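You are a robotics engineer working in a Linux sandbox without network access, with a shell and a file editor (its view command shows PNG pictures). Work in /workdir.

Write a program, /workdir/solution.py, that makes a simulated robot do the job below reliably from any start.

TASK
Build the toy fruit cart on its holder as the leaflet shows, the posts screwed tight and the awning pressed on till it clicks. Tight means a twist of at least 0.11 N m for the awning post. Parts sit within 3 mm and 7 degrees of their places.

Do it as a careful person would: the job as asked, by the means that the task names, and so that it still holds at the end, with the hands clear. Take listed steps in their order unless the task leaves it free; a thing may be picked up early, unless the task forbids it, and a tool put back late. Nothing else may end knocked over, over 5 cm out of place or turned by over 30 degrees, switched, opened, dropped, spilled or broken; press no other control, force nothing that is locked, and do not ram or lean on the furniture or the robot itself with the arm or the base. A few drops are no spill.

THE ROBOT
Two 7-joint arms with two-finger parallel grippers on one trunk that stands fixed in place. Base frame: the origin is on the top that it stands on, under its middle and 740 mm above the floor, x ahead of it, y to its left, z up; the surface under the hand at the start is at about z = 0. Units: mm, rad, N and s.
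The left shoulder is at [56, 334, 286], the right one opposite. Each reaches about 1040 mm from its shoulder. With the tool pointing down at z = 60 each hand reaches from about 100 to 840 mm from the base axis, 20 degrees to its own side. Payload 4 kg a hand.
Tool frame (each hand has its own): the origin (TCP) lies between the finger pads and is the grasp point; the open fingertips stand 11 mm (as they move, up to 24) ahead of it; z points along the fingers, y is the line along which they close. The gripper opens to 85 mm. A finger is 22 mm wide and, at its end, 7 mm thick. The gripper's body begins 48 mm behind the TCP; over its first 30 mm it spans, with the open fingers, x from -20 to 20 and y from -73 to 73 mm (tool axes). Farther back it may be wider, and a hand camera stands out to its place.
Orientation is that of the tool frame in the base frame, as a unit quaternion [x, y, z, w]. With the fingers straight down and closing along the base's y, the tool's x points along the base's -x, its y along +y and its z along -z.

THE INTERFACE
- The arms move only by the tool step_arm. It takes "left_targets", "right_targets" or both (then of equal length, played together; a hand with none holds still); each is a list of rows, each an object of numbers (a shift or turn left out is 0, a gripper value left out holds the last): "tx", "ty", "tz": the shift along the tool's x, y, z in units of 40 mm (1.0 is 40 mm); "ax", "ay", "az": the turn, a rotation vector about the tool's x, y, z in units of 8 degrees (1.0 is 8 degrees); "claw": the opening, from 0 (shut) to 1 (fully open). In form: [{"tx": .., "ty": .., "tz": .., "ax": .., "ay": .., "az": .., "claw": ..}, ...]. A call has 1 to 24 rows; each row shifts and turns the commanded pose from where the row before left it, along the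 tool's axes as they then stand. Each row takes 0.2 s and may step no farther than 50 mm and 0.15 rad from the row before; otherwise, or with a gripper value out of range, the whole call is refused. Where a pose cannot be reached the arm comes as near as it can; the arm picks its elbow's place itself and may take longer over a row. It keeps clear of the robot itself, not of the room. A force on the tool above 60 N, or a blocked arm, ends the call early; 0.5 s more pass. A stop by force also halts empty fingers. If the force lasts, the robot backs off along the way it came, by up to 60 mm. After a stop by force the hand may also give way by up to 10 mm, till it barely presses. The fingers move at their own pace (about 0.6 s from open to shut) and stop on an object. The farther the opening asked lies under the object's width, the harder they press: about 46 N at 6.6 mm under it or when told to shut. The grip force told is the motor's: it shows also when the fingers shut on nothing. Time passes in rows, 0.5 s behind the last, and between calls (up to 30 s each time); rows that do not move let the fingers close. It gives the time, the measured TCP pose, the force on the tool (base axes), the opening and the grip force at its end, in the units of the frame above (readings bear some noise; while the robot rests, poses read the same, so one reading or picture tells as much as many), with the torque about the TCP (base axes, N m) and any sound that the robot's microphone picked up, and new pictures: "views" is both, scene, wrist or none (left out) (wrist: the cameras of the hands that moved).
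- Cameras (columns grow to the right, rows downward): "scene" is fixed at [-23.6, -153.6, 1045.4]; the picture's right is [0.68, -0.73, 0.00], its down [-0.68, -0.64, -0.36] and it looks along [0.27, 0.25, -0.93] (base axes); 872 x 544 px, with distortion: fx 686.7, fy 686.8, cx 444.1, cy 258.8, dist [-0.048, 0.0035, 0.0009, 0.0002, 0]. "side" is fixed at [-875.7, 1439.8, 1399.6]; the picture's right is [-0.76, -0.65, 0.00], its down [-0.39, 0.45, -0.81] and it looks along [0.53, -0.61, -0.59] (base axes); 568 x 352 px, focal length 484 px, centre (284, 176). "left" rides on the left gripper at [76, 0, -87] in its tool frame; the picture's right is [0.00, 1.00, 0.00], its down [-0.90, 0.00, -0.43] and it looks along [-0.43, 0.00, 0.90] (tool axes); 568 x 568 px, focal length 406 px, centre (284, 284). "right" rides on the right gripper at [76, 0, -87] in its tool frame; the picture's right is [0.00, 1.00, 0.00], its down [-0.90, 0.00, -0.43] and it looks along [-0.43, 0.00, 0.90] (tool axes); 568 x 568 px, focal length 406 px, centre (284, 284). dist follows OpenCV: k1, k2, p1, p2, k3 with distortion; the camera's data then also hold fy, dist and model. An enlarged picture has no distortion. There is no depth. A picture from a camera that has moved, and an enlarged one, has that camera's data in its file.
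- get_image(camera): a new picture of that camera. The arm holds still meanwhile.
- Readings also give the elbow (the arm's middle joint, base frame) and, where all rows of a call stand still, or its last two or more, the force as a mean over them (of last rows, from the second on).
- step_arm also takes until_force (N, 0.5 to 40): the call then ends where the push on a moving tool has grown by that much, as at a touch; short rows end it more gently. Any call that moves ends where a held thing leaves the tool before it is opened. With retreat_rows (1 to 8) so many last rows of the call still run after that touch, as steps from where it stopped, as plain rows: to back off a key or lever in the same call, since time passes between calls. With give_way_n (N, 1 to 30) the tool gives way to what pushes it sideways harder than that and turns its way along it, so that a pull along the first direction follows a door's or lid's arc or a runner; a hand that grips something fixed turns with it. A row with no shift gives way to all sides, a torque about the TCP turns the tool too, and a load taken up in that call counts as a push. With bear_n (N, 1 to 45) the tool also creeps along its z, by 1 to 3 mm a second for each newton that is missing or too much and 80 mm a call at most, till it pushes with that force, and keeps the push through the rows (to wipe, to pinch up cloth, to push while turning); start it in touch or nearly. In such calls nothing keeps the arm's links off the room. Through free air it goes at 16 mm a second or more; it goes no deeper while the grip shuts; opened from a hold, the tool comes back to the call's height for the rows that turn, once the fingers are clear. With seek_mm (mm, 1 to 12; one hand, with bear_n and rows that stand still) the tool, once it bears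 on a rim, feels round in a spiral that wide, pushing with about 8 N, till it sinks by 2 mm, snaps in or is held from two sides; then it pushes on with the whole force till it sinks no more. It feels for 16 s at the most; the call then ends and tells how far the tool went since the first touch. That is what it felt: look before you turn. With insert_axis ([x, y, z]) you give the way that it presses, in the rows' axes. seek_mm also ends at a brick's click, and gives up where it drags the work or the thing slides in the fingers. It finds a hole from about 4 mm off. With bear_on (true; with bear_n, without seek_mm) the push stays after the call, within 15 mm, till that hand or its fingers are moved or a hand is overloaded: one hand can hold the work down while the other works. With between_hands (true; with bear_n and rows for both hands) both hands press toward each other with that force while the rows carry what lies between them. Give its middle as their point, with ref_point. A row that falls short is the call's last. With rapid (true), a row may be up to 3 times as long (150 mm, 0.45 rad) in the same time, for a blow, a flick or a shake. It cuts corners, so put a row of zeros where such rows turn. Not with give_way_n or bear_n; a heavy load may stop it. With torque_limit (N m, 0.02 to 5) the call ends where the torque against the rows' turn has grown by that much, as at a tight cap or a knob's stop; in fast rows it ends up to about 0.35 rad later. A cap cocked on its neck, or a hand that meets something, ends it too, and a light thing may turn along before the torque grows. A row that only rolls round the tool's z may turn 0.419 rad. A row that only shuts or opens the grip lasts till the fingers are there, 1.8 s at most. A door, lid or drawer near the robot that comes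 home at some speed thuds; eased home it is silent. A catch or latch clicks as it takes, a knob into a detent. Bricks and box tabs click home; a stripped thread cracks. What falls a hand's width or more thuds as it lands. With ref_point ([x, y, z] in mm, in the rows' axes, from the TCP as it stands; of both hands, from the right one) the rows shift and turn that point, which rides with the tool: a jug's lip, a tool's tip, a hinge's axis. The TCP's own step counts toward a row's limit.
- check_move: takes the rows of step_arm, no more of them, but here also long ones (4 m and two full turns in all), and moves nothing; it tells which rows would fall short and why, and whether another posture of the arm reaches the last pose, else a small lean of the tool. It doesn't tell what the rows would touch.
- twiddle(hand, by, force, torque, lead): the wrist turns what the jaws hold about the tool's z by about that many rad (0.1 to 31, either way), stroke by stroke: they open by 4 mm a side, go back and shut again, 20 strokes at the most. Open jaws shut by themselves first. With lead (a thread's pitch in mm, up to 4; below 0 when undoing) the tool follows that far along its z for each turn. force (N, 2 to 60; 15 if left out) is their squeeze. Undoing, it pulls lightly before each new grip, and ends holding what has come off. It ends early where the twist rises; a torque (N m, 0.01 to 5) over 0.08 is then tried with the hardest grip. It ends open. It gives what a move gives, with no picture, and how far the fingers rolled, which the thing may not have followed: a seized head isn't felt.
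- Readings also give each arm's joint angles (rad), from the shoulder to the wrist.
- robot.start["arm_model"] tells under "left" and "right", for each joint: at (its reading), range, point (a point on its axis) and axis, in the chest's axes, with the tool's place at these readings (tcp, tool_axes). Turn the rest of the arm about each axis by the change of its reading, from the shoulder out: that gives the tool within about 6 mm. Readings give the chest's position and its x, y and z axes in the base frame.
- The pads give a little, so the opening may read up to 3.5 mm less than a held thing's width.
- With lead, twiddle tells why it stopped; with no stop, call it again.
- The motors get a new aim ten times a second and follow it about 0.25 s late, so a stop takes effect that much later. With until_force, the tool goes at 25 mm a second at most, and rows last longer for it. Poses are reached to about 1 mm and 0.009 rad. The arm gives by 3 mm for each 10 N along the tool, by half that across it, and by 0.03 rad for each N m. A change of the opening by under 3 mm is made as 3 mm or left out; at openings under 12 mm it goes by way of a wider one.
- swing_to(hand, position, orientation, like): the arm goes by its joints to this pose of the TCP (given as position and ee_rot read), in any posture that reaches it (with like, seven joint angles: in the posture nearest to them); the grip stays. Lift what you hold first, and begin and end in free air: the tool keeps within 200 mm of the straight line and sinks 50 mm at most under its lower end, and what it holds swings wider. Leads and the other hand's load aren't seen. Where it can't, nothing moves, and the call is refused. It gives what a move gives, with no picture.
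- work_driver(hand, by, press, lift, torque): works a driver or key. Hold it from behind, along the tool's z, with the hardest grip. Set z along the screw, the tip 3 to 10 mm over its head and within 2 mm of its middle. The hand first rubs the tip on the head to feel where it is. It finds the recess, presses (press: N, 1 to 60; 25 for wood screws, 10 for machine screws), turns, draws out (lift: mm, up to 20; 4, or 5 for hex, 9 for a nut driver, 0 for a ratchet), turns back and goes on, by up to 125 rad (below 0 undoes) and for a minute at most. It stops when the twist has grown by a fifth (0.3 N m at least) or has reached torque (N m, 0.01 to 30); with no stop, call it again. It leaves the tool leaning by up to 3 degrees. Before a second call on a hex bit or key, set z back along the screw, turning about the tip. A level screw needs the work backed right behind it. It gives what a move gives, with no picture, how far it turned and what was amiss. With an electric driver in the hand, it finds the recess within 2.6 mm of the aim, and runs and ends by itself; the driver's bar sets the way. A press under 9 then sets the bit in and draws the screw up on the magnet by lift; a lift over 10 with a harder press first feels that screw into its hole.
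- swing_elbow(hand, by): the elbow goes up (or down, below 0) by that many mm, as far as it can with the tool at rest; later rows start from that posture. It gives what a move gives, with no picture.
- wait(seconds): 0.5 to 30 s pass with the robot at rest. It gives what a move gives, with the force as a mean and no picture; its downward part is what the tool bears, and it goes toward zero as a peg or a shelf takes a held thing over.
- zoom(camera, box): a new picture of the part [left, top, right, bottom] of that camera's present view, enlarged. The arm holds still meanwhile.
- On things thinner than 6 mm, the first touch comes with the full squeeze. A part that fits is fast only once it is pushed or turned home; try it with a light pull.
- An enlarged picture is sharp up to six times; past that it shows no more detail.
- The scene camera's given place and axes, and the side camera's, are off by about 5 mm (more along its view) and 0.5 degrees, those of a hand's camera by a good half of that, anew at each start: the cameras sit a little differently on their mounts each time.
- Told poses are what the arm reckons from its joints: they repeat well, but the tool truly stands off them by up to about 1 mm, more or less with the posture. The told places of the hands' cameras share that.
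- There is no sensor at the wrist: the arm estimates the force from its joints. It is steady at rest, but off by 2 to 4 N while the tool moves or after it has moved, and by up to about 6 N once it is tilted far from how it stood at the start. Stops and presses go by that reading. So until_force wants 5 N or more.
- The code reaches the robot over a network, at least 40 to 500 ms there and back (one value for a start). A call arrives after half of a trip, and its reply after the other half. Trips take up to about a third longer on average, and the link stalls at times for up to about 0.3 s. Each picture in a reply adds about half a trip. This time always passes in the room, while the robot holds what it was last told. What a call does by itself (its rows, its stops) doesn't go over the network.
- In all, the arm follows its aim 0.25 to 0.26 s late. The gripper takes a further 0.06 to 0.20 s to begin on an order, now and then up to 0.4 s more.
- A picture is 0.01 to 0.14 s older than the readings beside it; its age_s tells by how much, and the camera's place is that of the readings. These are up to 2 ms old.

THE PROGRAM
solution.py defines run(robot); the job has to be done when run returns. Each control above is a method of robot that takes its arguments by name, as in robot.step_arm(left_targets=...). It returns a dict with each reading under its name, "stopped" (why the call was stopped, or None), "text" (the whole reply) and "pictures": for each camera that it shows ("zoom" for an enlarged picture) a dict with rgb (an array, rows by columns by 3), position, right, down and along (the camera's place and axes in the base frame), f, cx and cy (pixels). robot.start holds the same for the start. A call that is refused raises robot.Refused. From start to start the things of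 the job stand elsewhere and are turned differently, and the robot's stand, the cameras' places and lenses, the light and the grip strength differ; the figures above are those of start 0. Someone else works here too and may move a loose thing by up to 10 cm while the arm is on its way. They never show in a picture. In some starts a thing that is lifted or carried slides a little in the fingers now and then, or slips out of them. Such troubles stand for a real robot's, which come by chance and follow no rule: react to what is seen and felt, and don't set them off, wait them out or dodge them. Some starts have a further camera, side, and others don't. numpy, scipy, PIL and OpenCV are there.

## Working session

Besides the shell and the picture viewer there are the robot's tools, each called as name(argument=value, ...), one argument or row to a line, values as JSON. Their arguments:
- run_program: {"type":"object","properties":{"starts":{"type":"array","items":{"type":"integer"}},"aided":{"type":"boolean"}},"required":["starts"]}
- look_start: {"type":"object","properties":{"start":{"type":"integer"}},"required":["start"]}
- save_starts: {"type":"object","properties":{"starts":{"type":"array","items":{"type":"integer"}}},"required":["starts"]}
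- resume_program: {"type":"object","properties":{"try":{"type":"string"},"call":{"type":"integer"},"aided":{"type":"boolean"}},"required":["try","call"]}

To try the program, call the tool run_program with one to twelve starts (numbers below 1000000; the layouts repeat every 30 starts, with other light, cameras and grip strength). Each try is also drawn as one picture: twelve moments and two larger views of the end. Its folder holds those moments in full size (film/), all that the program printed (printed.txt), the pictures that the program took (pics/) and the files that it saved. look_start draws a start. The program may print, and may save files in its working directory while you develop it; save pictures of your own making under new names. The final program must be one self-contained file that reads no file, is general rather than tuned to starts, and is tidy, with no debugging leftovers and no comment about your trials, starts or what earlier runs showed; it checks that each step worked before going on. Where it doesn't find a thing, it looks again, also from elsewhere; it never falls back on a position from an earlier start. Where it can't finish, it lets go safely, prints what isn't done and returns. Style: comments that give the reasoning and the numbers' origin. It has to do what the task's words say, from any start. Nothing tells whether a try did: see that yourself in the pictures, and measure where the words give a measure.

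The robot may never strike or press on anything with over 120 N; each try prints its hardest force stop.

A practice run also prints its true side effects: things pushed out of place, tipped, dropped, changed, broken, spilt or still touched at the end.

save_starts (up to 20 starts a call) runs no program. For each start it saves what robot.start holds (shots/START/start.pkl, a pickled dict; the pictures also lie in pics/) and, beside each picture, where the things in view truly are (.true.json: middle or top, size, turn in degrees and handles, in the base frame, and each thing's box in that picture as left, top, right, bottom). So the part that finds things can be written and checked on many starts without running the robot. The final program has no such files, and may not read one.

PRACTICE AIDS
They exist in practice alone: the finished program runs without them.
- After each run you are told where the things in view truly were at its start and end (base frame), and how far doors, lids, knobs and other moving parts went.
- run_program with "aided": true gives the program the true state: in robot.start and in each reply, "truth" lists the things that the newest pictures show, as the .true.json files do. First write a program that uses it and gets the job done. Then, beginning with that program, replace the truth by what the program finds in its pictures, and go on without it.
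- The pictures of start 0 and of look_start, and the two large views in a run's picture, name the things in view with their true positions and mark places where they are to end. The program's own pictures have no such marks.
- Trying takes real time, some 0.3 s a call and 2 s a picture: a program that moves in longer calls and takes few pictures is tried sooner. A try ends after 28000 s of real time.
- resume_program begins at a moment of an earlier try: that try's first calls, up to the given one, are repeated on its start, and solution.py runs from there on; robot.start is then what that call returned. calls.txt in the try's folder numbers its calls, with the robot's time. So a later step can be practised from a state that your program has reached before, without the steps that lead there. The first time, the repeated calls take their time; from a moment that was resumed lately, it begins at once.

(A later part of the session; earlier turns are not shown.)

View /workdir/v/a.png

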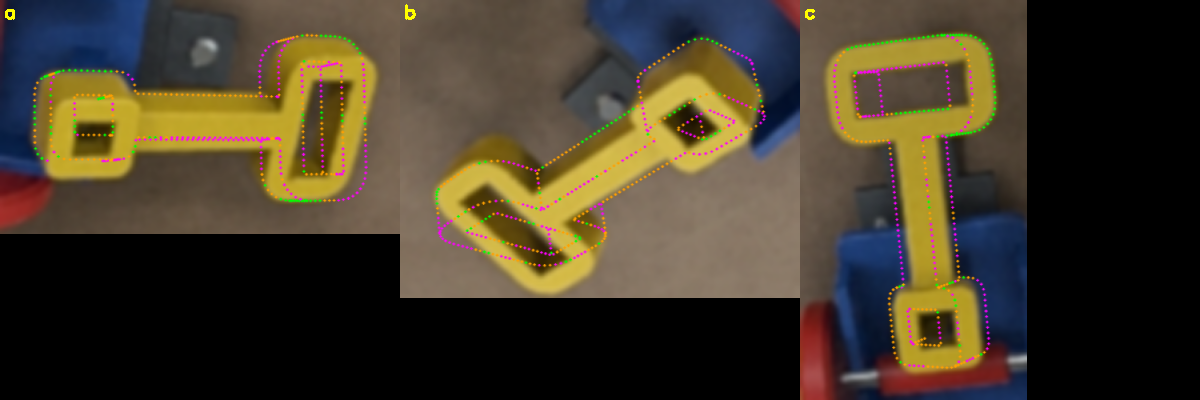

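```bash
cd /workdir && wc -l src/*.py && cat src/a_base.py src/b_models.py
```

```text
  203 src/a_base.py
  136 src/b_models.py
  444 src/c_vision.py
  150 src/d_arm.py
  133 src/e_world.py
  202 src/f_plan.py
  558 src/g_job.py
 1826 total
import math
from functools import cached_property, lru_cache
from itertools import cycle, product
from typing import NamedTuple

import cv2
import numpy as np
from numpy.linalg import inv, norm
from scipy.spatial import ConvexHull, cKDTree
from scipy.spatial.transform import Rotation


# ---------------------------------------------------------------- poses
# A pose is a 4 x 4 matrix. Lengths are in mm, angles in degrees unless a name says otherwise.

def shift(x=0.0, y=0.0, z=0.0):
    pose = np.eye(4)
    pose[:3, 3] = x, y, z
    return pose


def turn(x=0.0, y=0.0, z=0.0):
    """The rotation with this rotation vector."""
    pose = np.eye(4)
    pose[:3, :3] = cv2.Rodrigues(np.radians([x, y, z]))[0]
    return pose


def twist(six):
    return shift(*six[:3]) @ turn(*six[3:])


def untwist(pose):
    return np.r_[pose[:3, 3], Rotation.from_matrix(pose[:3, :3]).as_rotvec(degrees=True)]


def lifted(pose, by):
    return shift(z=by) @ pose


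def distance(a, b):
    """How far apart two poses are, in mm and in degrees."""
    return norm(a[:3, 3] - b[:3, 3]), norm(untwist(inv(a) @ b)[3:])


def carry(pose, points):
    return np.asarray(points, float) @ pose[:3, :3].T + pose[:3, 3]


def unit(vectors):
    return vectors / np.maximum(norm(vectors, axis=-1, keepdims=True), 1e-9)


def heading(pose):
    return math.degrees(math.atan2(pose[1, 0], pose[0, 0]))


def angle_between(a, b):
    return math.degrees(math.acos(np.clip(np.dot(unit(np.asarray(a)), unit(np.asarray(b))), -1, 1)))


def tilt(pose):
    return angle_between(pose[:3, 2], (0, 0, 1))


DOWN = turn(y=180)      # the tool's fingers straight down, closing along the base's y


# ---------------------------------------------------------------- solids

class Solid:
    """A convex solid of one paint, less some convex holes."""

    def __init__(self, points, paint=None, holes=()):
        self.hull = ConvexHull(points)
        self.corners = self.hull.points[self.hull.vertices]
        self.planes = np.unique(self.hull.equations.round(5), axis=0)
        self.middle = (self.corners.min(0) + self.corners.max(0)) / 2
        self.radius = norm(self.corners - self.middle, axis=1).max()
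        self.paint = paint
        self.holes = [Solid(hole) for hole in holes]

    def edges(self, spacing):
        """Points along the edges, each as a row: place, direction, and the normals of its two faces."""
        hull, rows = self.hull, []
        normals = hull.equations[:, :3]
        for face, (corners, neighbours) in enumerate(zip(hull.simplices, hull.neighbors)):
            for k, other in enumerate(neighbours):
                if other > face and normals[face] @ normals[other] < 0.9999:
                    a, b = hull.points[np.delete(corners, k)]
                    count = max(1, round(norm(b - a) / spacing))
                    rest = np.r_[unit(b - a), normals[face], normals[other]]
                    rows += [np.r_[a + (b - a) * (i + 0.5) / count, rest] for i in range(count)]
        return rows + [row for hole in self.holes for row in hole.edges(spacing)]

    def span(self, eye, rays, swell=0.0):
        """How far along each ray it enters and leaves the solid, and the faces there."""
        normals = self.planes[:, :3]
        slope = rays @ normals.T
        slope[np.abs(slope) < 1e-9] = 1e-9
        far = (swell - normals @ eye - self.planes[:, 3]) / slope
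        entering, leaving = np.where(slope < 0, far, -np.inf), np.where(slope > 0, far, np.inf)
        return entering.max(1), leaving.min(1), normals[entering.argmax(1)], normals[leaving.argmin(1)]

    def gap(self, points):
        """A lower bound of each point's distance from the solid; below 0 inside."""
        return (points @ self.planes[:, :3].T + self.planes[:, 3]).max(1)


class Shape:
    """A rigid thing made of solids."""

    def __init__(self, *solids, spacing=6):
        self.solids, self.spacing = solids, spacing
        self.corners = np.vstack([solid.corners for solid in solids])
        self.middle = (self.corners.min(0) + self.corners.max(0)) / 2
        self.radius = norm(self.corners - self.middle, axis=1).max()

    @cached_property
    def edges(self):
        return np.array([row for solid in self.solids for row in solid.edges(self.spacing)])

    @cached_property
    def skin(self):
        """Corners and edge points, thinned out, for telling distances."""
        points = np.vstack([self.corners, self.edges[:, :3]])
        return points[np.unique((points / max(3, self.spacing)).round(), axis=0, return_index=True)[1]]

    def cast(self, eye, rays, swell=0.0):
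        """What unit rays from the eye meet first: distance (inf for nothing), normal and paint."""
        far = np.full(len(rays), np.inf)
        normal, paint = np.zeros((len(rays), 3)), np.full(len(rays), "", "U8")
        for solid in self.solids:
            to = solid.middle - eye
            near = np.flatnonzero(to @ to - (rays @ to) ** 2 < (solid.radius + 2 * swell + 0.1) ** 2)
            if not len(near):
                continue
            enter, leave, face, _ = solid.span(eye, rays[near], swell)
            for hole in solid.holes:
                start, end, _, wall = hole.span(eye, rays[near], 0.02 + swell)
                inside = (start <= enter) & (enter < end)
                enter, face = np.where(inside, end, enter), np.where(inside[:, None], -wall, face)
            first = (enter < leave) & (enter > 0) & (enter < far[near])
            hit = near[first]
            far[hit], normal[hit], paint[hit] = enter[first], face[first], solid.paint or ""
        return far, normal, paint

    def gap(self, points, within=40.0):
        """The least distance of any of the points from the shape, up to `within`."""
        least = within
        points = points[norm(points - self.middle, axis=1) < self.radius + within]
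        for solid in self.solids:
            near = points[norm(points - solid.middle, axis=1) < solid.radius + least]
            if len(near):
                least = min(least, solid.gap(near).min())
        return least


def joined(members):
    """One shape made of some (shape, pose)."""
    return Shape(*[Solid(carry(pose, solid.corners), solid.paint, [carry(pose, hole.corners) for hole in solid.holes])
                   for shape, pose in members for solid in shape.solids], spacing=members[0][0].spacing)


def clearance(these, those, within=30.0):
    """The least distance between two lists of (shape, pose), up to `within`; below 0 where they overlap."""
    for a, pose_a in these:
        for b, pose_b in those:
            if norm(carry(pose_a, a.middle) - carry(pose_b, b.middle)) < a.radius + b.radius + within:
                within = a.gap(carry(inv(pose_a) @ pose_b, b.skin), within)
                within = b.gap(carry(inv(pose_b) @ pose_a, a.skin), within)
                if within < -5:
                    return within
    return within


def block(x, y, z, corner=0.0):
    """Corner points of a box with rounded upright edges. A single number stands for -it to +it."""
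    (x0, x1), (y0, y1), z = [sorted(v) if np.ndim(v) else (-v, v) for v in (x, y, z)]
    arc = np.radians(np.linspace(0, 90, 5 if corner else 1))
    return np.array([(cx - sx * corner * (1 - math.cos(a)), cy - sy * corner * (1 - math.sin(a)), h)
                     for cx, sx in ((x0, -1), (x1, 1)) for cy, sy in ((y0, -1), (y1, 1))
                     for a in arc for h in z])


def turned(profile, at=(0, 0, 0), sides=24):
    """Corner points of an upright body of revolution with this profile of (radius, height)."""
    around = np.linspace(0, 2 * np.pi, sides, endpoint=False)
    return np.array([(r * math.cos(a), r * math.sin(a), h) for r, h in profile for a in around]) + at


def rod(radius, z0, z1, x=0.0, chamfer=0.0):
    profile = [(radius, z0), (radius, z1 - chamfer), (radius - chamfer, z1)]
    return turned(profile, (x, 0, 0))


def ball(radius, at):
    return turned([(radius * math.cos(a), radius * math.sin(a)) for a in np.radians(np.arange(-80, 81, 20))], at, 18)


def extruded(outline, axis, ends):
    """Corner points of a prism along this axis (0 or 1) with an outline of (other axis, height)."""
    return np.array([(end, a, h) if axis == 0 else (a, end, h) for a, h in outline for end in ends], float)
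# ---------------------------------------------------------------- the kit
# Sizes were fitted to close-up pictures of the parts; as the edges are bevelled, heights come out
# up to a millimetre short. Each part's frame has x along the cart (the handle end is at -x) and
# z up from its underside; a wheel set's is in the middle of its axle.

BOTH = (-1, 1)


def holder_shape():
    return Shape(Solid(block(99.6, 21.6, (0, 4)), "grey"), Solid(block(119.6, 10.6, (0, 4)), "grey"),
                 *[Solid(block((s * 11.2, s * 36.8), 19.8, (4, 15.6)), "grey") for s in BOTH],
                 Solid(rod(3.1, 15.6, 25, -24), "steel"), Solid(rod(2.1, 15.6, 25, 24), "steel"),
                 *[Solid(rod(4.1, 4, 6.6, s * 111.1, 1), "steel") for s in BOTH], spacing=2.5)


def chassis_shape():
    def wall(ends):
        notches = [extruded([(x - wide, 20.5), (x + wide, 20.5), (x + 4.1, low), (x - 4.1, low)], 1, ends)
                   for x in (-50, 50) for wide, low in ((5.9, 17.4), (4.1, 10.5))]
        return Solid(block(84.9, ends, (4.3, 20.5)), "blue", notches)

    return Shape(Solid(block(93.1, 29, (0, 4.3), 4.1), "blue", [rod(4.6, 0, 4.3, -24), rod(3.6, 0, 4.3, 24)]),
                 wall((25.3, 28.8)), wall((-25.3, -28.8)),
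                 Solid(rod(8, 4.3, 20.8, 80), "blue"), Solid(block((-84.5, -75.5), 4.5, (4.3, 20.8)), "blue"),
                 *[Solid(rod(3.9, 20.8, 40.6, s * 80, 1), "steel") for s in BOTH], spacing=2.5)


def wheel_shape():
    def across(profile, paint, sides=24):
        return Solid(carry(turn(x=90), turned(profile, sides=sides)), paint)

    tyre = [(22.9, 31), (24.9, 33), (24.9, 39.1), (22.9, 41.1)]
    return Shape(across([(6.2, -19.3), (6.2, 19.3)], "red"), across([(2.9, -31), (2.9, 31)], "steel"),
                 *[across([(r, s * h) for r, h in tyre], "red", 36) for s in BOTH],
                 *[across([(20.2, s * 41.1), (20.2, s * 41.3)], "spokes", 36) for s in BOTH], spacing=2)


def handle_shape():
    return Shape(Solid(block(10.9, 10.9, (0, 14.8), 4), "yellow", [block(4.9, 4.9, (0, 14.8))]),
                 Solid(block((-51.1, -10.9), 5.45, (0, 11.3)), "yellow"),
                 Solid(block((-77, -51.1), 22, (0, 11.3), 8), "yellow", [block((-70, -58), 15, (0, 11.3))]),
                 spacing=1.5)


def deck_shape():
    pockets = [block((x - 20.8, x + 20.8), 22.8, (4.2, 9)) for x in (-44, 0, 44)]
    return Shape(Solid(block(92.9, 29, (0, 4.2), 4), "white", [rod(4.6, 0, 4.2, s * 80) for s in BOTH]),
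                 Solid(block(67.9, 26, (4.2, 9)), "white", pockets), spacing=2.5)


def post_shape():
    return Shape(Solid(rod(10.8, 0, 16.6), "yellow"), Solid(rod(8, 16.6, 98.8), "yellow"),
                 Solid(rod(3.8, 98.8, 108.8, 0, 0.7), "yellow"), spacing=2)


def punnet_shape(fruit):
    return Shape(Solid(block(19.9, 22, (0, 7), 1), "crate"), Solid(block(20.4, 22.4, (7, 18), 1), "crate"),
                 *[Solid(ball(8.6, (a * 9.25, b * 10, 21.5)), fruit) for a in BOTH for b in BOTH], spacing=1.5)


def awning_shape():
    solids = [Solid(block(92.9, 11.9, (14.3, 20.8)), "red", [rod(4.5, 14.3, 20.8, s * 79.9) for s in BOTH]),
              Solid(block(34.9, 9.9, (20.8, 34.4), 3), "red", [block(15.5, 2.9, (20.8, 34.4))])]
    cuts = np.linspace(-92.9, 92.9, 10)
    for s in BOTH:
        slope = [(s * 11.9, 20.8), (s * 45, 6.8), (s * 45, 3.8), (s * 11.9, 17.8)]
        for k in range(9):
            paint = "white" if k % 2 else "red"
            solids += [Solid(extruded(slope, 0, cuts[k:k + 2]), paint),
                       Solid(block(cuts[k:k + 2], (s * 42.5, s * 45), (0, 5.8)), paint)]
    return Shape(*solids, spacing=2.5)


def sign_shape():
    return Shape(Solid(carry(turn(x=90), block(28.8, (13.9, 41.1), 2.5, 5.2)), "cream"),
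                 Solid(block(15, 2.5, (0, 13.9)), "cream"), spacing=1.5)


def wheel_rest_shape():
    cheeks = [Solid(block((x - 5.3, x + 5.3), 11, (4, 30)), "tan") for x in (-48, -22.5, 22.5, 48)]
    beds = [Solid(block((x - 7.5, x + 7.5), 11, (4, 19.5)), "tan") for x in (-35.2, 35.2)]
    return Shape(Solid(block(65, 27, (0, 4), 3), "tan"), *cheeks, *beds, spacing=3)


def sign_rest_shape():
    return Shape(Solid(block(30, 22, (0, 14), 3), "tan", [block(16, 3.2, (4, 14))]), spacing=2)


def leaflet_shape():
    """The printed board, and behind it the room that its prop takes up."""
    return Shape(Solid(extruded([(-96, 0), (-94, 0), (38, 264), (36, 265)], 0, (-210, 210)), "print"),
                 Solid(extruded([(-92, 0), (97, 0), (38, 260)], 0, (-209, 209))), spacing=8)


def carton_shape():
    return Shape(Solid(block(120, 65, (0, 110)), "card"), spacing=8)


SHAPES = {"holder": holder_shape(), "chassis": chassis_shape(), "wheels": wheel_shape(), "handle": handle_shape(),
          "deck": deck_shape(), "post": post_shape(), "awning": awning_shape(), "sign": sign_shape(),
          "purple": punnet_shape("purple"), "orange": punnet_shape("orange"), "green": punnet_shape("green"),
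          "wheel rest": wheel_rest_shape(), "sign rest": sign_rest_shape(),
          "leaflet": leaflet_shape(), "carton": carton_shape()}


# ---------------------------------------------------------------- the gripper

def tip_reach(opening):
    """How far the fingertips stand ahead of the TCP: they swing on links 57 mm long."""
    return math.sqrt(57 ** 2 - (opening / 2 - 6.5) ** 2) - 33


@lru_cache(maxsize=None)
def finger_shape(opening):
    """Both fingers in the tool frame: pad, the bone behind it, and the linkage."""
    tip, half, solids = tip_reach(opening), opening / 2, []
    for s in BOTH:
        linkage = np.r_[block(16, (s * (half + 1), s * (half + 33)), (tip - 48, tip - 37)),
                        block(20, (s * 6, s * 72), (-88, -62))]
        solids += [Solid(block(11, (s * half, s * (half + 7)), (tip - 38, tip))),
                   Solid(block(8, (s * (half + 7), s * (half + 14)), (tip - 40, tip - 6))), Solid(linkage)]
    return Shape(*solids, spacing=3)


# Palm, wrist, the box on its back, the camera with its bracket, and the wrist's own camera housing.
HAND_BODY = Shape(Solid(np.r_[block(20, 24, (-48, -50)), block(20, 42, (-75, -98))]), Solid(rod(39, -330, -98)),
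                  Solid(block((-57, -30), 17, (-122, -83))), Solid(block((63, 101), 15, (-118, -83))),
                  Solid(block((35, 70), 8, (-126, -103))), Solid(block((30, 83), 46, (-175, -133))), spacing=10)

# The robot's mast: its foot, the bracket on it, and the pole that leans back.
MAST = Shape(Solid(rod(50, 0, 75)), Solid(block((-115, 62), 28, (75, 112))),
             Solid(np.r_[turned([(22, 110)], (-3, 0, 0)), turned([(22, 760)], (-155, 0, 0))]), spacing=10)

# An arm's base with its shoulder; and the upper arm, which stands upright while that arm is parked.
COLUMN = Shape(Solid(rod(48, 0, 190)), Solid(turned([(48, 190), (72, 240), (72, 335), (58, 400)])), spacing=10)
PARKED_ARM = Shape(Solid(rod(70, 380, 760)), spacing=15)
```

```bash
cd /workdir && cat src/c_vision.py
```

```text
# ---------------------------------------------------------------- pictures

# How each colour looks beside the table's brown: ln(red / green), ln(blue / green) and
# ln(brightness), then the spread of the two ratios and that of the brightness.
COLOURS = {"table": (0.0, 0.0, -0.1, 0.045, 0.45), "tan": (0.01, -0.16, -0.07, 0.045, 0.4),
           "card": (0.11, -0.27, -0.1, 0.07, 0.45), "grey": (-0.2, 0.22, -0.15, 0.045, 0.3),
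           "white": (-0.16, 0.14, 0.5, 0.045, 0.25), "cream": (-0.08, -0.03, 0.4, 0.045, 0.25),
           "black": (-0.08, 0.09, -1.3, 0.08, 0.35), "blue": (-0.5, 0.66, -0.1, 0.15, 0.55),
           "red": (0.9, 0.08, -0.35, 0.19, 0.55), "yellow": (0.03, -0.95, -0.05, 0.2, 0.55),
           "purple": (0.28, 0.8, -0.3, 0.14, 0.55), "green": (-0.8, -0.55, -0.4, 0.18, 0.55),
           "orange": (0.35, -0.5, 0.0, 0.09, 0.4)}
MIXED_PAINTS = {"steel": ("grey", "white", "cream"), "spokes": ("yellow", "red", "orange"),
                "crate": ("card", "tan"), "card": ("card", "tan"), "wood": ("table", "tan"),
                "print": ("white", "grey")}
# What else a paint may look like: with the light full on it, and in the shade.
GLARE = {"cream": ("white",)}
SHADE = {"cream": ("tan",), "tan": ("table",), "crate": ("table",), "white": ("grey",)}


@lru_cache(maxsize=None)
def colours_of(paint, glare=False, shade=False):
    """1 for each of COLOURS that the paint may show."""
    shown = MIXED_PAINTS.get(paint, (paint,)) + GLARE.get(paint, ()) * glare + SHADE.get(paint, ()) * shade
    return np.array([colour in shown for colour in COLOURS], np.float32)


class View:
    """A picture with its pinhole camera. `masks` are (shape, pose) of what rides in front of it."""

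    def __init__(self, picture, camera, masks=()):
        rgb = np.asarray(picture["rgb"])
        self.f, self.centre = picture["f"], np.array([picture["cx"], picture["cy"]])
        if "dist" in picture:
            cx, cy = self.centre - 0.5
            lens = np.array([[self.f, 0, cx], [0, picture.get("fy", self.f), cy], [0, 0, 1]])
            plain = np.array([[self.f, 0, cx], [0, self.f, cy], [0, 0, 1]])
            rgb = cv2.undistort(rgb, lens, np.asarray(picture["dist"], float), None, plain)
        self.rgb = cv2.GaussianBlur(rgb.astype(np.float32), (0, 0), 0.8)
        self.size = np.array(rgb.shape[1::-1])
        self.camera, self.masks, self.beside = camera, list(masks), {}
        self.table = self.table_colour()

    def table_colour(self):
        """The table is the one large brown thing, and serves as the white card."""
        pixels = self.rgb[::3, ::3].reshape(-1, 3) + 1
        red, blue = pixels[:, 0] / pixels[:, 1], pixels[:, 2] / pixels[:, 1]
        brown = (red > 1.08) & (red < 1.36) & (blue > 0.72) & (blue < 0.93)
        return np.median(pixels[brown], 0) if brown.mean() > 0.03 else np.array([140.0, 117.0, 96.0])

    def shares(self, rgb):
        """How far each pixel belongs to each of COLOURS, along a new last axis."""
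        relative = (rgb / self.table).astype(np.float32)
        red, green, blue = np.moveaxis(np.log(relative + 0.05), -1, 0)[..., None]
        light = np.log(relative.mean(-1, keepdims=True) + 0.01)
        a, b, level, spread, light_spread = np.array(list(COLOURS.values()), np.float32).T
        off = ((red - green - a) ** 2 + (blue - green - b) ** 2) / spread ** 2 + ((light - level) / light_spread) ** 2
        likely = (1 + off / 8) ** -6 * (0.1 / spread) ** 2
        return likely / (likely.sum(-1, keepdims=True) + 3e-4)

    @cached_property
    def grid(self):
        """Every third pixel's place; the searches work at this size."""
        return np.stack(np.meshgrid(*[np.arange(1.5, length, 3) for length in self.size]), -1)

    @cached_property
    def grid_shares(self):
        return self.shares(self.sample(self.rgb, self.grid))

    def free(self, things):
        """1 for the grid's pixels that neither the masks nor these (shape, pose) cover, else 0."""
        free = np.ones(self.grid.shape[:2], np.float32)
        for shape, pose in self.masks + list(things):
            key = id(shape), pose.tobytes()
            if key not in self.beside:
                far, _ = cast_all([(shape, pose)], self.camera[:3, 3], self.rays(self.grid.reshape(-1, 2)), 1.5)
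                self.beside[key] = np.isinf(far).reshape(free.shape)
            free *= self.beside[key]
        return free

    def project(self, points):
        local = carry(inv(self.camera), points)
        return self.centre + self.f * local[..., :2] / np.maximum(local[..., 2:], 1.0)

    def inside(self, pixels, border=0.0):
        return np.all((pixels > border) & (pixels < self.size - border), axis=-1)

    def rays(self, pixels):
        flat = (np.asarray(pixels, float) - self.centre) / self.f
        return unit(np.concatenate([flat, np.ones_like(flat[..., :1])], -1)) @ self.camera[:3, :3].T

    def on_level(self, pixels, z):
        rays, eye = self.rays(pixels), self.camera[:3, 3]
        return eye + rays * (z - eye[2]) / np.minimum(rays[..., 2:], -1e-3)

    def mm_per_pixel(self, points):
        return norm(points - self.camera[:3, 3], axis=-1) / self.f

    @staticmethod
    def sample(image, pixels):
        """Values at pixel places (the first pixel's middle is at 0.5, 0.5); 0 outside."""
        at = np.clip(pixels - 0.5, -9, 9999).astype(np.float32)
        return cv2.remap(image, at[..., 0], at[..., 1], cv2.INTER_LINEAR)


def cast_all(things, eye, rays, swell=0.0):
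    """Distance and paint of the first of some (shape, pose) that each ray meets."""
    far, paint = np.full(len(rays), np.inf), np.full(len(rays), "", "U8")
    for shape, pose in things:
        length, _, met = shape.cast(carry(inv(pose), eye), rays @ pose[:3, :3], swell)
        first = length < far
        far[first], paint[first] = length[first], met[first]
    return far, paint


# ---------------------------------------------------------------- measuring a thing by its edges

def visible_edges(shape, pose, view, others=()):
    """The model's edge points that the view should show.

    Two rays pass each point, a hair to either side. The edge shows where nothing lies before it
    and the rays meet different paints or different faces. Returns the points (in the shape's
    frame), the edges' normals in the picture, and the paints behind and ahead of each normal."""
    eye = carry(inv(pose), view.camera[:3, 3])
    points, along, face_a, face_b = np.split(shape.edges, 4, axis=1)
    sight = points - eye
    front_a, front_b = (face_a * sight).sum(1) < 0, (face_b * sight).sum(1) < 0
    keep = (front_a != front_b) | ((face_a * face_b).sum(1) < 0.85)
    keep &= view.inside(view.project(carry(pose, points)), 6)
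    slant = norm(np.cross(unit(sight), along), axis=1)
    keep &= slant > 0.2                                             # an edge seen end-on has no normal
    points, along, sight, slant = points[keep], along[keep], sight[keep], slant[keep]
    far, aside = norm(sight, axis=1), unit(np.cross(sight, along))
    rays = [unit(sight + side * 0.15 * aside) for side in (-1, 1)]
    (far_a, face_a, paint_a), (far_b, face_b, paint_b) = [shape.cast(eye, ray) for ray in rays]
    far_a, far_b = np.minimum(far_a, 1e4), np.minimum(far_b, 1e4)
    step = np.abs(((rays[0] * far_a[:, None] - rays[1] * far_b[:, None]) * face_a).sum(1))
    keep = (paint_a != paint_b) | ((paint_a != "") & (((face_a * face_b).sum(1) < 0.85) | (step > 1.0)))
    keep &= (np.maximum(far_a, far_b) > far - 0.5) & (np.abs(np.minimum(far_a, far_b) - far) < 3.2 / slant)
    points, aside, along, far, paint_a, paint_b = [v[keep] for v in (points, aside, along, far, paint_a, paint_b)]

    # Other things hide some of the points, and lend their paint to the background of others.
    world, eye = carry(pose, points), view.camera[:3, 3]
    rays = unit(world - eye)
    hidden = cast_all(view.masks, eye, rays, 1.5)[0] < far
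    if others:
        hidden |= cast_all(others, eye, rays, 0.6)[0] < far - 2.5
        behind = cast_all(others, eye, rays)[1]
        paint_a, paint_b = np.where(paint_a == "", behind, paint_a), np.where(paint_b == "", behind, paint_b)
    pixels = view.project(world)
    tangent = unit(view.project(carry(pose, points + 0.1 * along)) - pixels)
    normal = tangent[:, ::-1] * (1, -1)
    normal *= np.sign(((view.project(carry(pose, points + 0.1 * aside)) - pixels) * normal).sum(1))[:, None]
    return [v[~hidden] for v in (points, normal, paint_a, paint_b)]


class Edges:
    """A model's edges, each paired with the best edge across it in the picture, within `reach` mm.

    An edge in the picture is a peak of the colour's slope. It is the better the more the colours
    to its sides are the expected paints, and the nearer it lies."""

    def __init__(self, shape, pose, view, others, reach):
        self.view = view
        self.points, self.normal, paint_a, paint_b = visible_edges(shape, pose, view, others)
        self.outline = paint_a != paint_b
        world = carry(pose, self.points)
        self.scale, self.found = view.mm_per_pixel(world), view.project(world)
        self.expected, self.weight = self.found, np.zeros(len(world))
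        if not len(world):
            return
        reach = max(reach / np.median(self.scale), 2.0)
        steps = np.arange(-math.ceil(reach) - 2.5, math.ceil(reach) + 3, 0.5)
        rgb = view.sample(view.rgb, self.found[:, None] + steps[:, None] * self.normal[:, None])
        slope = norm(rgb[:, 5:-3] - rgb[:, 3:-5], axis=2)
        shares = view.shares(rgb)

        def like(paints, other):
            """How like these paints the colours are; where there is none, how unlike the other side's."""
            own, rest = [np.einsum("nlc,nc->nl", shares, np.array([colours_of(name, True, shade) for name in names]))
                         for names, shade in ((paints, True), (other, False))]
            return np.where(paints[:, None] == "", 1 - rest, own)

        behind, ahead = like(paint_a, paint_b)[:, :-8], like(paint_b, paint_a)[:, 8:]
        worth = (slope / (slope + 6) * (0.15 + 0.85 * behind) * (0.15 + 0.85 * ahead))[:, 1:-1]
        worth *= (slope[:, 1:-1] >= slope[:, :-2]) & (slope[:, 1:-1] > slope[:, 2:])
        rows, best = np.arange(len(world)), (worth * np.exp(-0.5 * (steps[5:-5] / reach) ** 2)).argmax(1)
        before, peak, after = [slope[rows, best + k] for k in range(3)]
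        fine = np.clip(0.25 * (after - before) / np.maximum(2 * peak - before - after, 1e-3), -0.25, 0.25)
        self.found = self.found + (steps[5 + best] + fine)[:, None] * self.normal
        self.worth = (worth * np.where(self.outline, 1.0, 0.5)[:, None]).astype(np.float32)
        self.weight = self.worth[rows, best]

    def votes(self, place, trials):
        """How well the picture supports each row of `trials`, where place(row) is the model's pose."""
        if not len(self.points):
            return 0.0
        slopes = [((self.view.project(carry(place(0.1 * step), self.points)) - self.expected) * self.normal).sum(1) / 0.1
                  for step in np.eye(6)]
        slack = max(1, round(2 / np.median(self.scale)))        # a millimetre, in the half pixels of `worth`
        worth = cv2.blur(cv2.dilate(self.worth, np.ones((1, 2 * slack + 1))), (2 * slack + 1, 1))
        worth[:, [0, -1]] = 0
        columns = np.clip(2 * trials @ slopes + worth.shape[1] / 2, 0, worth.shape[1] - 1).astype(int)
        return worth[np.arange(len(worth)), columns].sum(1)

    def misses(self, pose):
        """By how many mm each edge of the model at this pose misses its partner."""
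        return ((self.view.project(carry(pose, self.points)) - self.found) * self.normal).sum(1) * self.scale

    def borne_out(self, pose):
        """For each edge of the outline: does the picture show it?"""
        near = np.abs(self.misses(pose)) < np.maximum(0.7, 1.3 * self.scale)
        return (near & (self.weight > 0.2))[self.outline]

    def closeness(self, pose):
        return self.weight * np.exp(-(self.misses(pose) / np.maximum(0.4, 0.7 * self.scale)) ** 2)


def least_squares(residuals, weights, tolerance, sigma, start):
    """Gauss-Newton with a Cauchy loss of this tolerance and a prior of these sigmas about zero."""
    x = np.array(start, float)
    for _ in range(4):
        error = residuals(x)
        slopes = np.stack([(residuals(x + 0.01 * step) - error) / 0.01 for step in np.eye(len(x))], 1)
        weighted = slopes.T * weights / (1 + (error / tolerance) ** 2)
        information = weighted @ slopes + np.diag(np.asarray(sigma, float) ** -2)
        x -= np.linalg.solve(information, weighted @ error + x / np.square(sigma))
    return x


def edge_weights(sets):
    """Neighbouring edges err alike, so that a view counts as 40 edges that are good to 0.6 pixels, or 0.25 mm."""
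    return np.concatenate([edges.weight * 40 / max(edges.weight.sum(), 40) / np.maximum(0.25, 0.6 * edges.scale) ** 2
                           for edges in sets])


class Fit(NamedTuple):
    pose: np.ndarray
    share: float        # of the outline, that the pictures bear out
    score: float        # how closely all edges match: tells a thing from its near twin


def measure(shape, pose, views, others, sigma, reaches, axes=None):
    """Fits a pose to the views.

    `sigma` tells how far the pose may be off, as shifts and turns in `axes` (else the base's axes,
    at the thing's middle). `reaches` are the search widths of the rounds. Where the first is wide, an
    edge is easily taken for its neighbour; so the three loosest ways to move are first tried out in full."""
    axes = shift(*carry(pose, shape.middle)) if axes is None else axes
    relative, x = inv(axes) @ pose, np.zeros(6)

    def place(x):
        return axes @ twist(x) @ relative

    for number, reach in enumerate(reaches):
        sets = [Edges(shape, place(x), view, others, reach) for view in views]
        if sum(edges.outline.sum() for edges in sets) < 15:
            return Fit(pose, 0.0, 0.0)
        if number == 0 and reach > 4:
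            loosest = np.argsort(np.multiply(sigma, np.repeat([1, math.radians(shape.radius / 2)], 3)))[3:]
            trials = np.zeros((21 ** 3, 6))
            trials[:, loosest] = list(product(np.linspace(-1.3, 1.3, 21), repeat=3))
            likely = np.exp(-0.05 * np.square(trials).sum(1))
            x = sigma * trials[np.argmax(likely * sum(edges.votes(place, sigma * trials) for edges in sets))]
        else:
            x = least_squares(lambda x: np.concatenate([edges.misses(place(x)) for edges in sets]),
                              edge_weights(sets), max(0.3, reach / 3), sigma, x)
    return Fit(place(x), np.concatenate([edges.borne_out(place(x)) for edges in sets]).mean(),
               np.concatenate([edges.closeness(place(x)) for edges in sets]).mean())


def calibrate(shape, pose, views, others):
    """Finds how a hand's camera truly sits, from views of one thing on the table from several sides and heights.

    The mount's error turns with the hand while the thing stays, which tells the two apart.
    Corrects the views' cameras. Returns the correction, in the camera's axes, and the thing's pose."""
    told, x = [view.camera for view in views], np.zeros(12)

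    def arrange(x):
        for view, camera in zip(views, told):
            view.camera = camera @ twist(x[:6])
        return pose @ twist(x[6:])

    def misses(x):
        place = arrange(x)
        return np.concatenate([edges.misses(place) for edges in sets])

    # At first each view finds the thing by itself, as they do not agree yet.
    places = [measure(shape, pose, [view], others, (14, 14, 10, 0.3, 0.3, 1), (22, 3, 1.5, 1)).pose for view in views]
    for reach in (3, 2, 1):
        sets = [Edges(shape, place, view, others, reach) for view, place in zip(views, places)]
        for tolerance in (reach, reach / 3):
            x = least_squares(misses, edge_weights(sets), tolerance, (3, 3, 5, 0.3, 0.3, 0.3, 20, 20, 0.1, 0.03, 0.03, 10), x)
        places = [arrange(x)] * len(views)
    return twist(x[:6]), arrange(x)


def lettering(view, pose):
    """How much fine white print shows on the holder's plate at -x, where it should say "< HANDLE"."""
    plate = np.stack(np.meshgrid(np.arange(-95, -42, 0.5), np.arange(-19, 19, 0.5), [4.0]), -1)[:, :, 0]
    pale = view.sample(view.rgb, view.project(carry(pose, plate))).min(-1)
    return cv2.morphologyEx(pale, cv2.MORPH_TOPHAT, np.ones((9, 9))).mean()


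# ---------------------------------------------------------------- searching the table

def resting(shape):
    """The pose in which a shape rests on the table, its middle over the origin."""
    return shift(-shape.middle[0], -shape.middle[1], -shape.corners[:, 2].min())


def probes(shape, pose):
    """Points just under the painted skin with their paints, and points on the table round its foot."""
    step = max(2.0, shape.radius / 25)
    line = np.arange(-shape.radius - 7 * step, shape.radius + 7 * step, step)
    grid = np.stack(np.meshgrid(line, line, [0.0]), -1).reshape(-1, 3)
    middle, pick = carry(pose, shape.middle), np.random.default_rng(0).permutation
    inner, paints, foot = [], [], []
    for way, count in (((0.6, 0, 1), 20), ((-0.6, 0, 1), 20), ((0, 0.6, 1), 20), ((0, -0.6, 1), 20), ((0, 0, 1), 50)):
        eye = middle + 1e4 * np.array(way)
        rays = unit(grid + middle - eye)
        far, paint = cast_all([(shape, pose)], eye, rays)
        hit = pick(np.flatnonzero(~np.isin(paint, ("", "steel", "crate"))))
        points = eye + rays[hit] * (far[hit, None] + 1.5)
        inner.append(points[:count])
        paints.append(paint[hit[:count]])
        foot.append(points[points[:, 2] < 50])
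    beside = cKDTree(grid[np.isfinite(far), :2]).query(grid[:, :2])[0] > 2.5 * step
    close = cKDTree(np.vstack(foot)[:, :2]).query(grid[:, :2])[0] < 5 * step
    return np.vstack(inner), np.concatenate(paints), pick(grid[beside & close])[:60]


class Search:
    """Rates places for a shape in one resting pose: its paints should show on it and not around it."""

    def __init__(self, shape, rest, views, frees):
        self.rest, self.views, self.frees = rest, views, frees
        self.inner, self.paints, self.outer = probes(shape, rest)
        corners = carry(rest, shape.corners)
        self.extremes = 0.75 * corners[(corners @ np.array([(1, 1, 0), (1, -1, 0), (-1, 1, 0), (-1, -1, 0)]).T).argmax(0)]
        names, counts = np.unique(self.paints, return_counts=True)
        self.main = names[counts.argmax()]
        self.maps = [{name: cv2.GaussianBlur(view.grid_shares @ colours_of(name) * free, (0, 0), 0.7) for name in names}
                     for view, free in zip(views, frees)]

    @staticmethod
    def spread(points, places):
        """The points as they would lie for each row of x, y, yaw."""
        cos, sin = np.cos(np.radians(places[:, 2:])), np.sin(np.radians(places[:, 2:]))
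        x, y, z = points.T
        return np.stack([places[:, :1] + cos * x - sin * y, places[:, 1:2] + sin * x + cos * y, z + 0 * cos], -1)

    def rate(self, places):
        """A rating up to 1 for each view and each place."""
        world, ratings = self.spread(np.vstack([self.inner, self.outer]), places), []
        for view, maps, free in zip(self.views, self.maps, self.frees):
            inner, outer = np.split(view.project(world) / 3, [len(self.inner)], axis=1)
            right = sum(view.sample(image, inner[:, self.paints == name]).sum(1) for name, image in maps.items())
            wrong = view.sample(free, inner).sum(1) - right
            ratings.append((right - 0.7 * wrong) / len(self.inner) - 0.7 * view.sample(maps[self.main], outer).mean(1))
        return np.array(ratings)

    def total(self, places):
        """A view in which something unknown stands before the thing must not outvote the others."""
        return np.maximum(self.rate(places), 0).sum(0)

    def best(self, allowed, count, yaws, cell):
        """The best few poses with their ratings, among those whose every point allowed(points) lets through."""
        level = self.inner[:, 2].mean()
        seeds = np.vstack([view.on_level(view.grid[maps[self.main] > 0.5], level)
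                           for view, maps in zip(self.views, self.maps)])
        cells = np.unique((seeds[allowed(seeds), :2] / cell).round(), axis=0)
        cells = np.unique(np.vstack([cells + step for step in ((0, 0), (1, 0), (-1, 0), (0, 1), (0, -1))]), axis=0)
        places = np.vstack([np.c_[cells * cell, np.full(len(cells), yaw)] for yaw in yaws])
        places = places[allowed(self.spread(self.extremes, places)).all(1)]
        if not len(places):
            return []
        total = np.concatenate([self.total(rows) for rows in np.array_split(places, 1 + len(places) // 2000)])
        moves, found = np.array(list(product(range(-2, 3), repeat=3))), []
        while len(found) < count and total.max() > 0.1:
            place = places[total.argmax()]
            total[norm(places[:, :2] - place[:2], axis=1) < 2.5 * cell] = 0
            for fine in (0.4, 0.15):
                rows = place + moves * fine * (cell, cell, 15)
                place = rows[self.total(rows).argmax()]
            found.append((shift(*place[:2]) @ turn(z=place[2]) @ self.rest, self.rate(place[None])[:, 0]))
        return found


def colour_rating(shape, views, others):
    """A function that rates points in space: 1 where all views show the shape's colours, -1 where none does.

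    A view has no say where a known thing may hide the point, or may be what shows that colour."""
    paints = {solid.paint for solid in shape.solids} - {"steel"}
    colours = np.max([colours_of(paint, True) for paint in paints], 0)
    alike = [(other, pose) for other, pose in others
             if any(colours @ colours_of(solid.paint) for solid in other.solids if solid.paint != "steel")]
    maps = []
    for view in views:
        shown = view.grid_shares @ colours * view.free(alike)
        maps.append(cv2.GaussianBlur(shown - (1 - shown) * view.free(others), (0, 0), 0.8))
    return lambda points: np.mean([view.sample(image, view.project(points) / 3) for view, image in zip(views, maps)], 0)


def lump_of(shape, rate, near):
    """The middle of the thickest lump of well rated space within 160 mm of `near`, or None."""
    line = np.arange(-160, 161, 4)
    cells = np.stack(np.meshgrid(near[0] + line, near[1] + line, np.arange(2, 190, 4)), -1).reshape(len(line), -1, 3)
    lump = cells[rate(cells) > 0.6]
    if len(lump) < 10:
        return None
    tree = cKDTree(lump)
    middle = lump[::5][tree.query_ball_point(lump[::5], 20, return_length=True).argmax()]
    for _ in range(3):
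        middle = lump[tree.query_ball_point(middle, 1.2 * shape.radius)].mean(0)
    return middle


def tumbled(shape, views, others, near):
    """Fits for a thing that lies any way up, on anything.

    Seen from several sides, its colours mark out a lump in space. Of all turns, those are kept
    with which the shape stays within that lump; the edges then decide between them."""
    rate, random = colour_rating(shape, views, others), np.random.default_rng(0)
    middle = lump_of(shape, rate, near)
    if middle is None:
        return []
    skin = random.permutation(0.94 * (shape.skin - shape.middle))[:120]

    def worth(turns, places):
        return rate((skin @ turns.swapaxes(-1, -2) + places[..., None, :]).reshape(-1, len(skin), 3)).mean(1)

    # Many guesses climb side by side, by ever smaller random steps, and the worse ones drop out.
    turns, places = Rotation.random(4000, random_state=0).as_matrix(), np.tile(middle, (4000, 1))
    for count, size in ((120, 1), (80, 0.8), (60, 0.6), (40, 0.45), (30, 0.3), (20, 0.2), (10, 0.15), (5, 0.1)):
        best = np.argsort(-worth(turns, places))[:count]
        nudges = Rotation.from_rotvec(random.normal(0, 0.2 * size, (count * 100, 3))).as_matrix()
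        turns = nudges.reshape(count, 100, 3, 3) @ turns[best, None]
        places = places[best, None] + random.normal(0, size * (2 + shape.radius / 12), (count, 100, 3))
        best = np.arange(count), worth(turns, places).reshape(count, 100).argmax(1)
        turns, places = turns[best], places[best]
    pose = shift(*places[0])
    pose[:3, :3] = turns[0]
    return [measure(shape, pose @ flip @ shift(*-shape.middle), views, others, (5, 5, 5, 8, 8, 8), (4, 4, 3, 2, 1))
            for flip in (turn(), turn(x=180), turn(y=180), turn(z=180), turn(z=90))]
```

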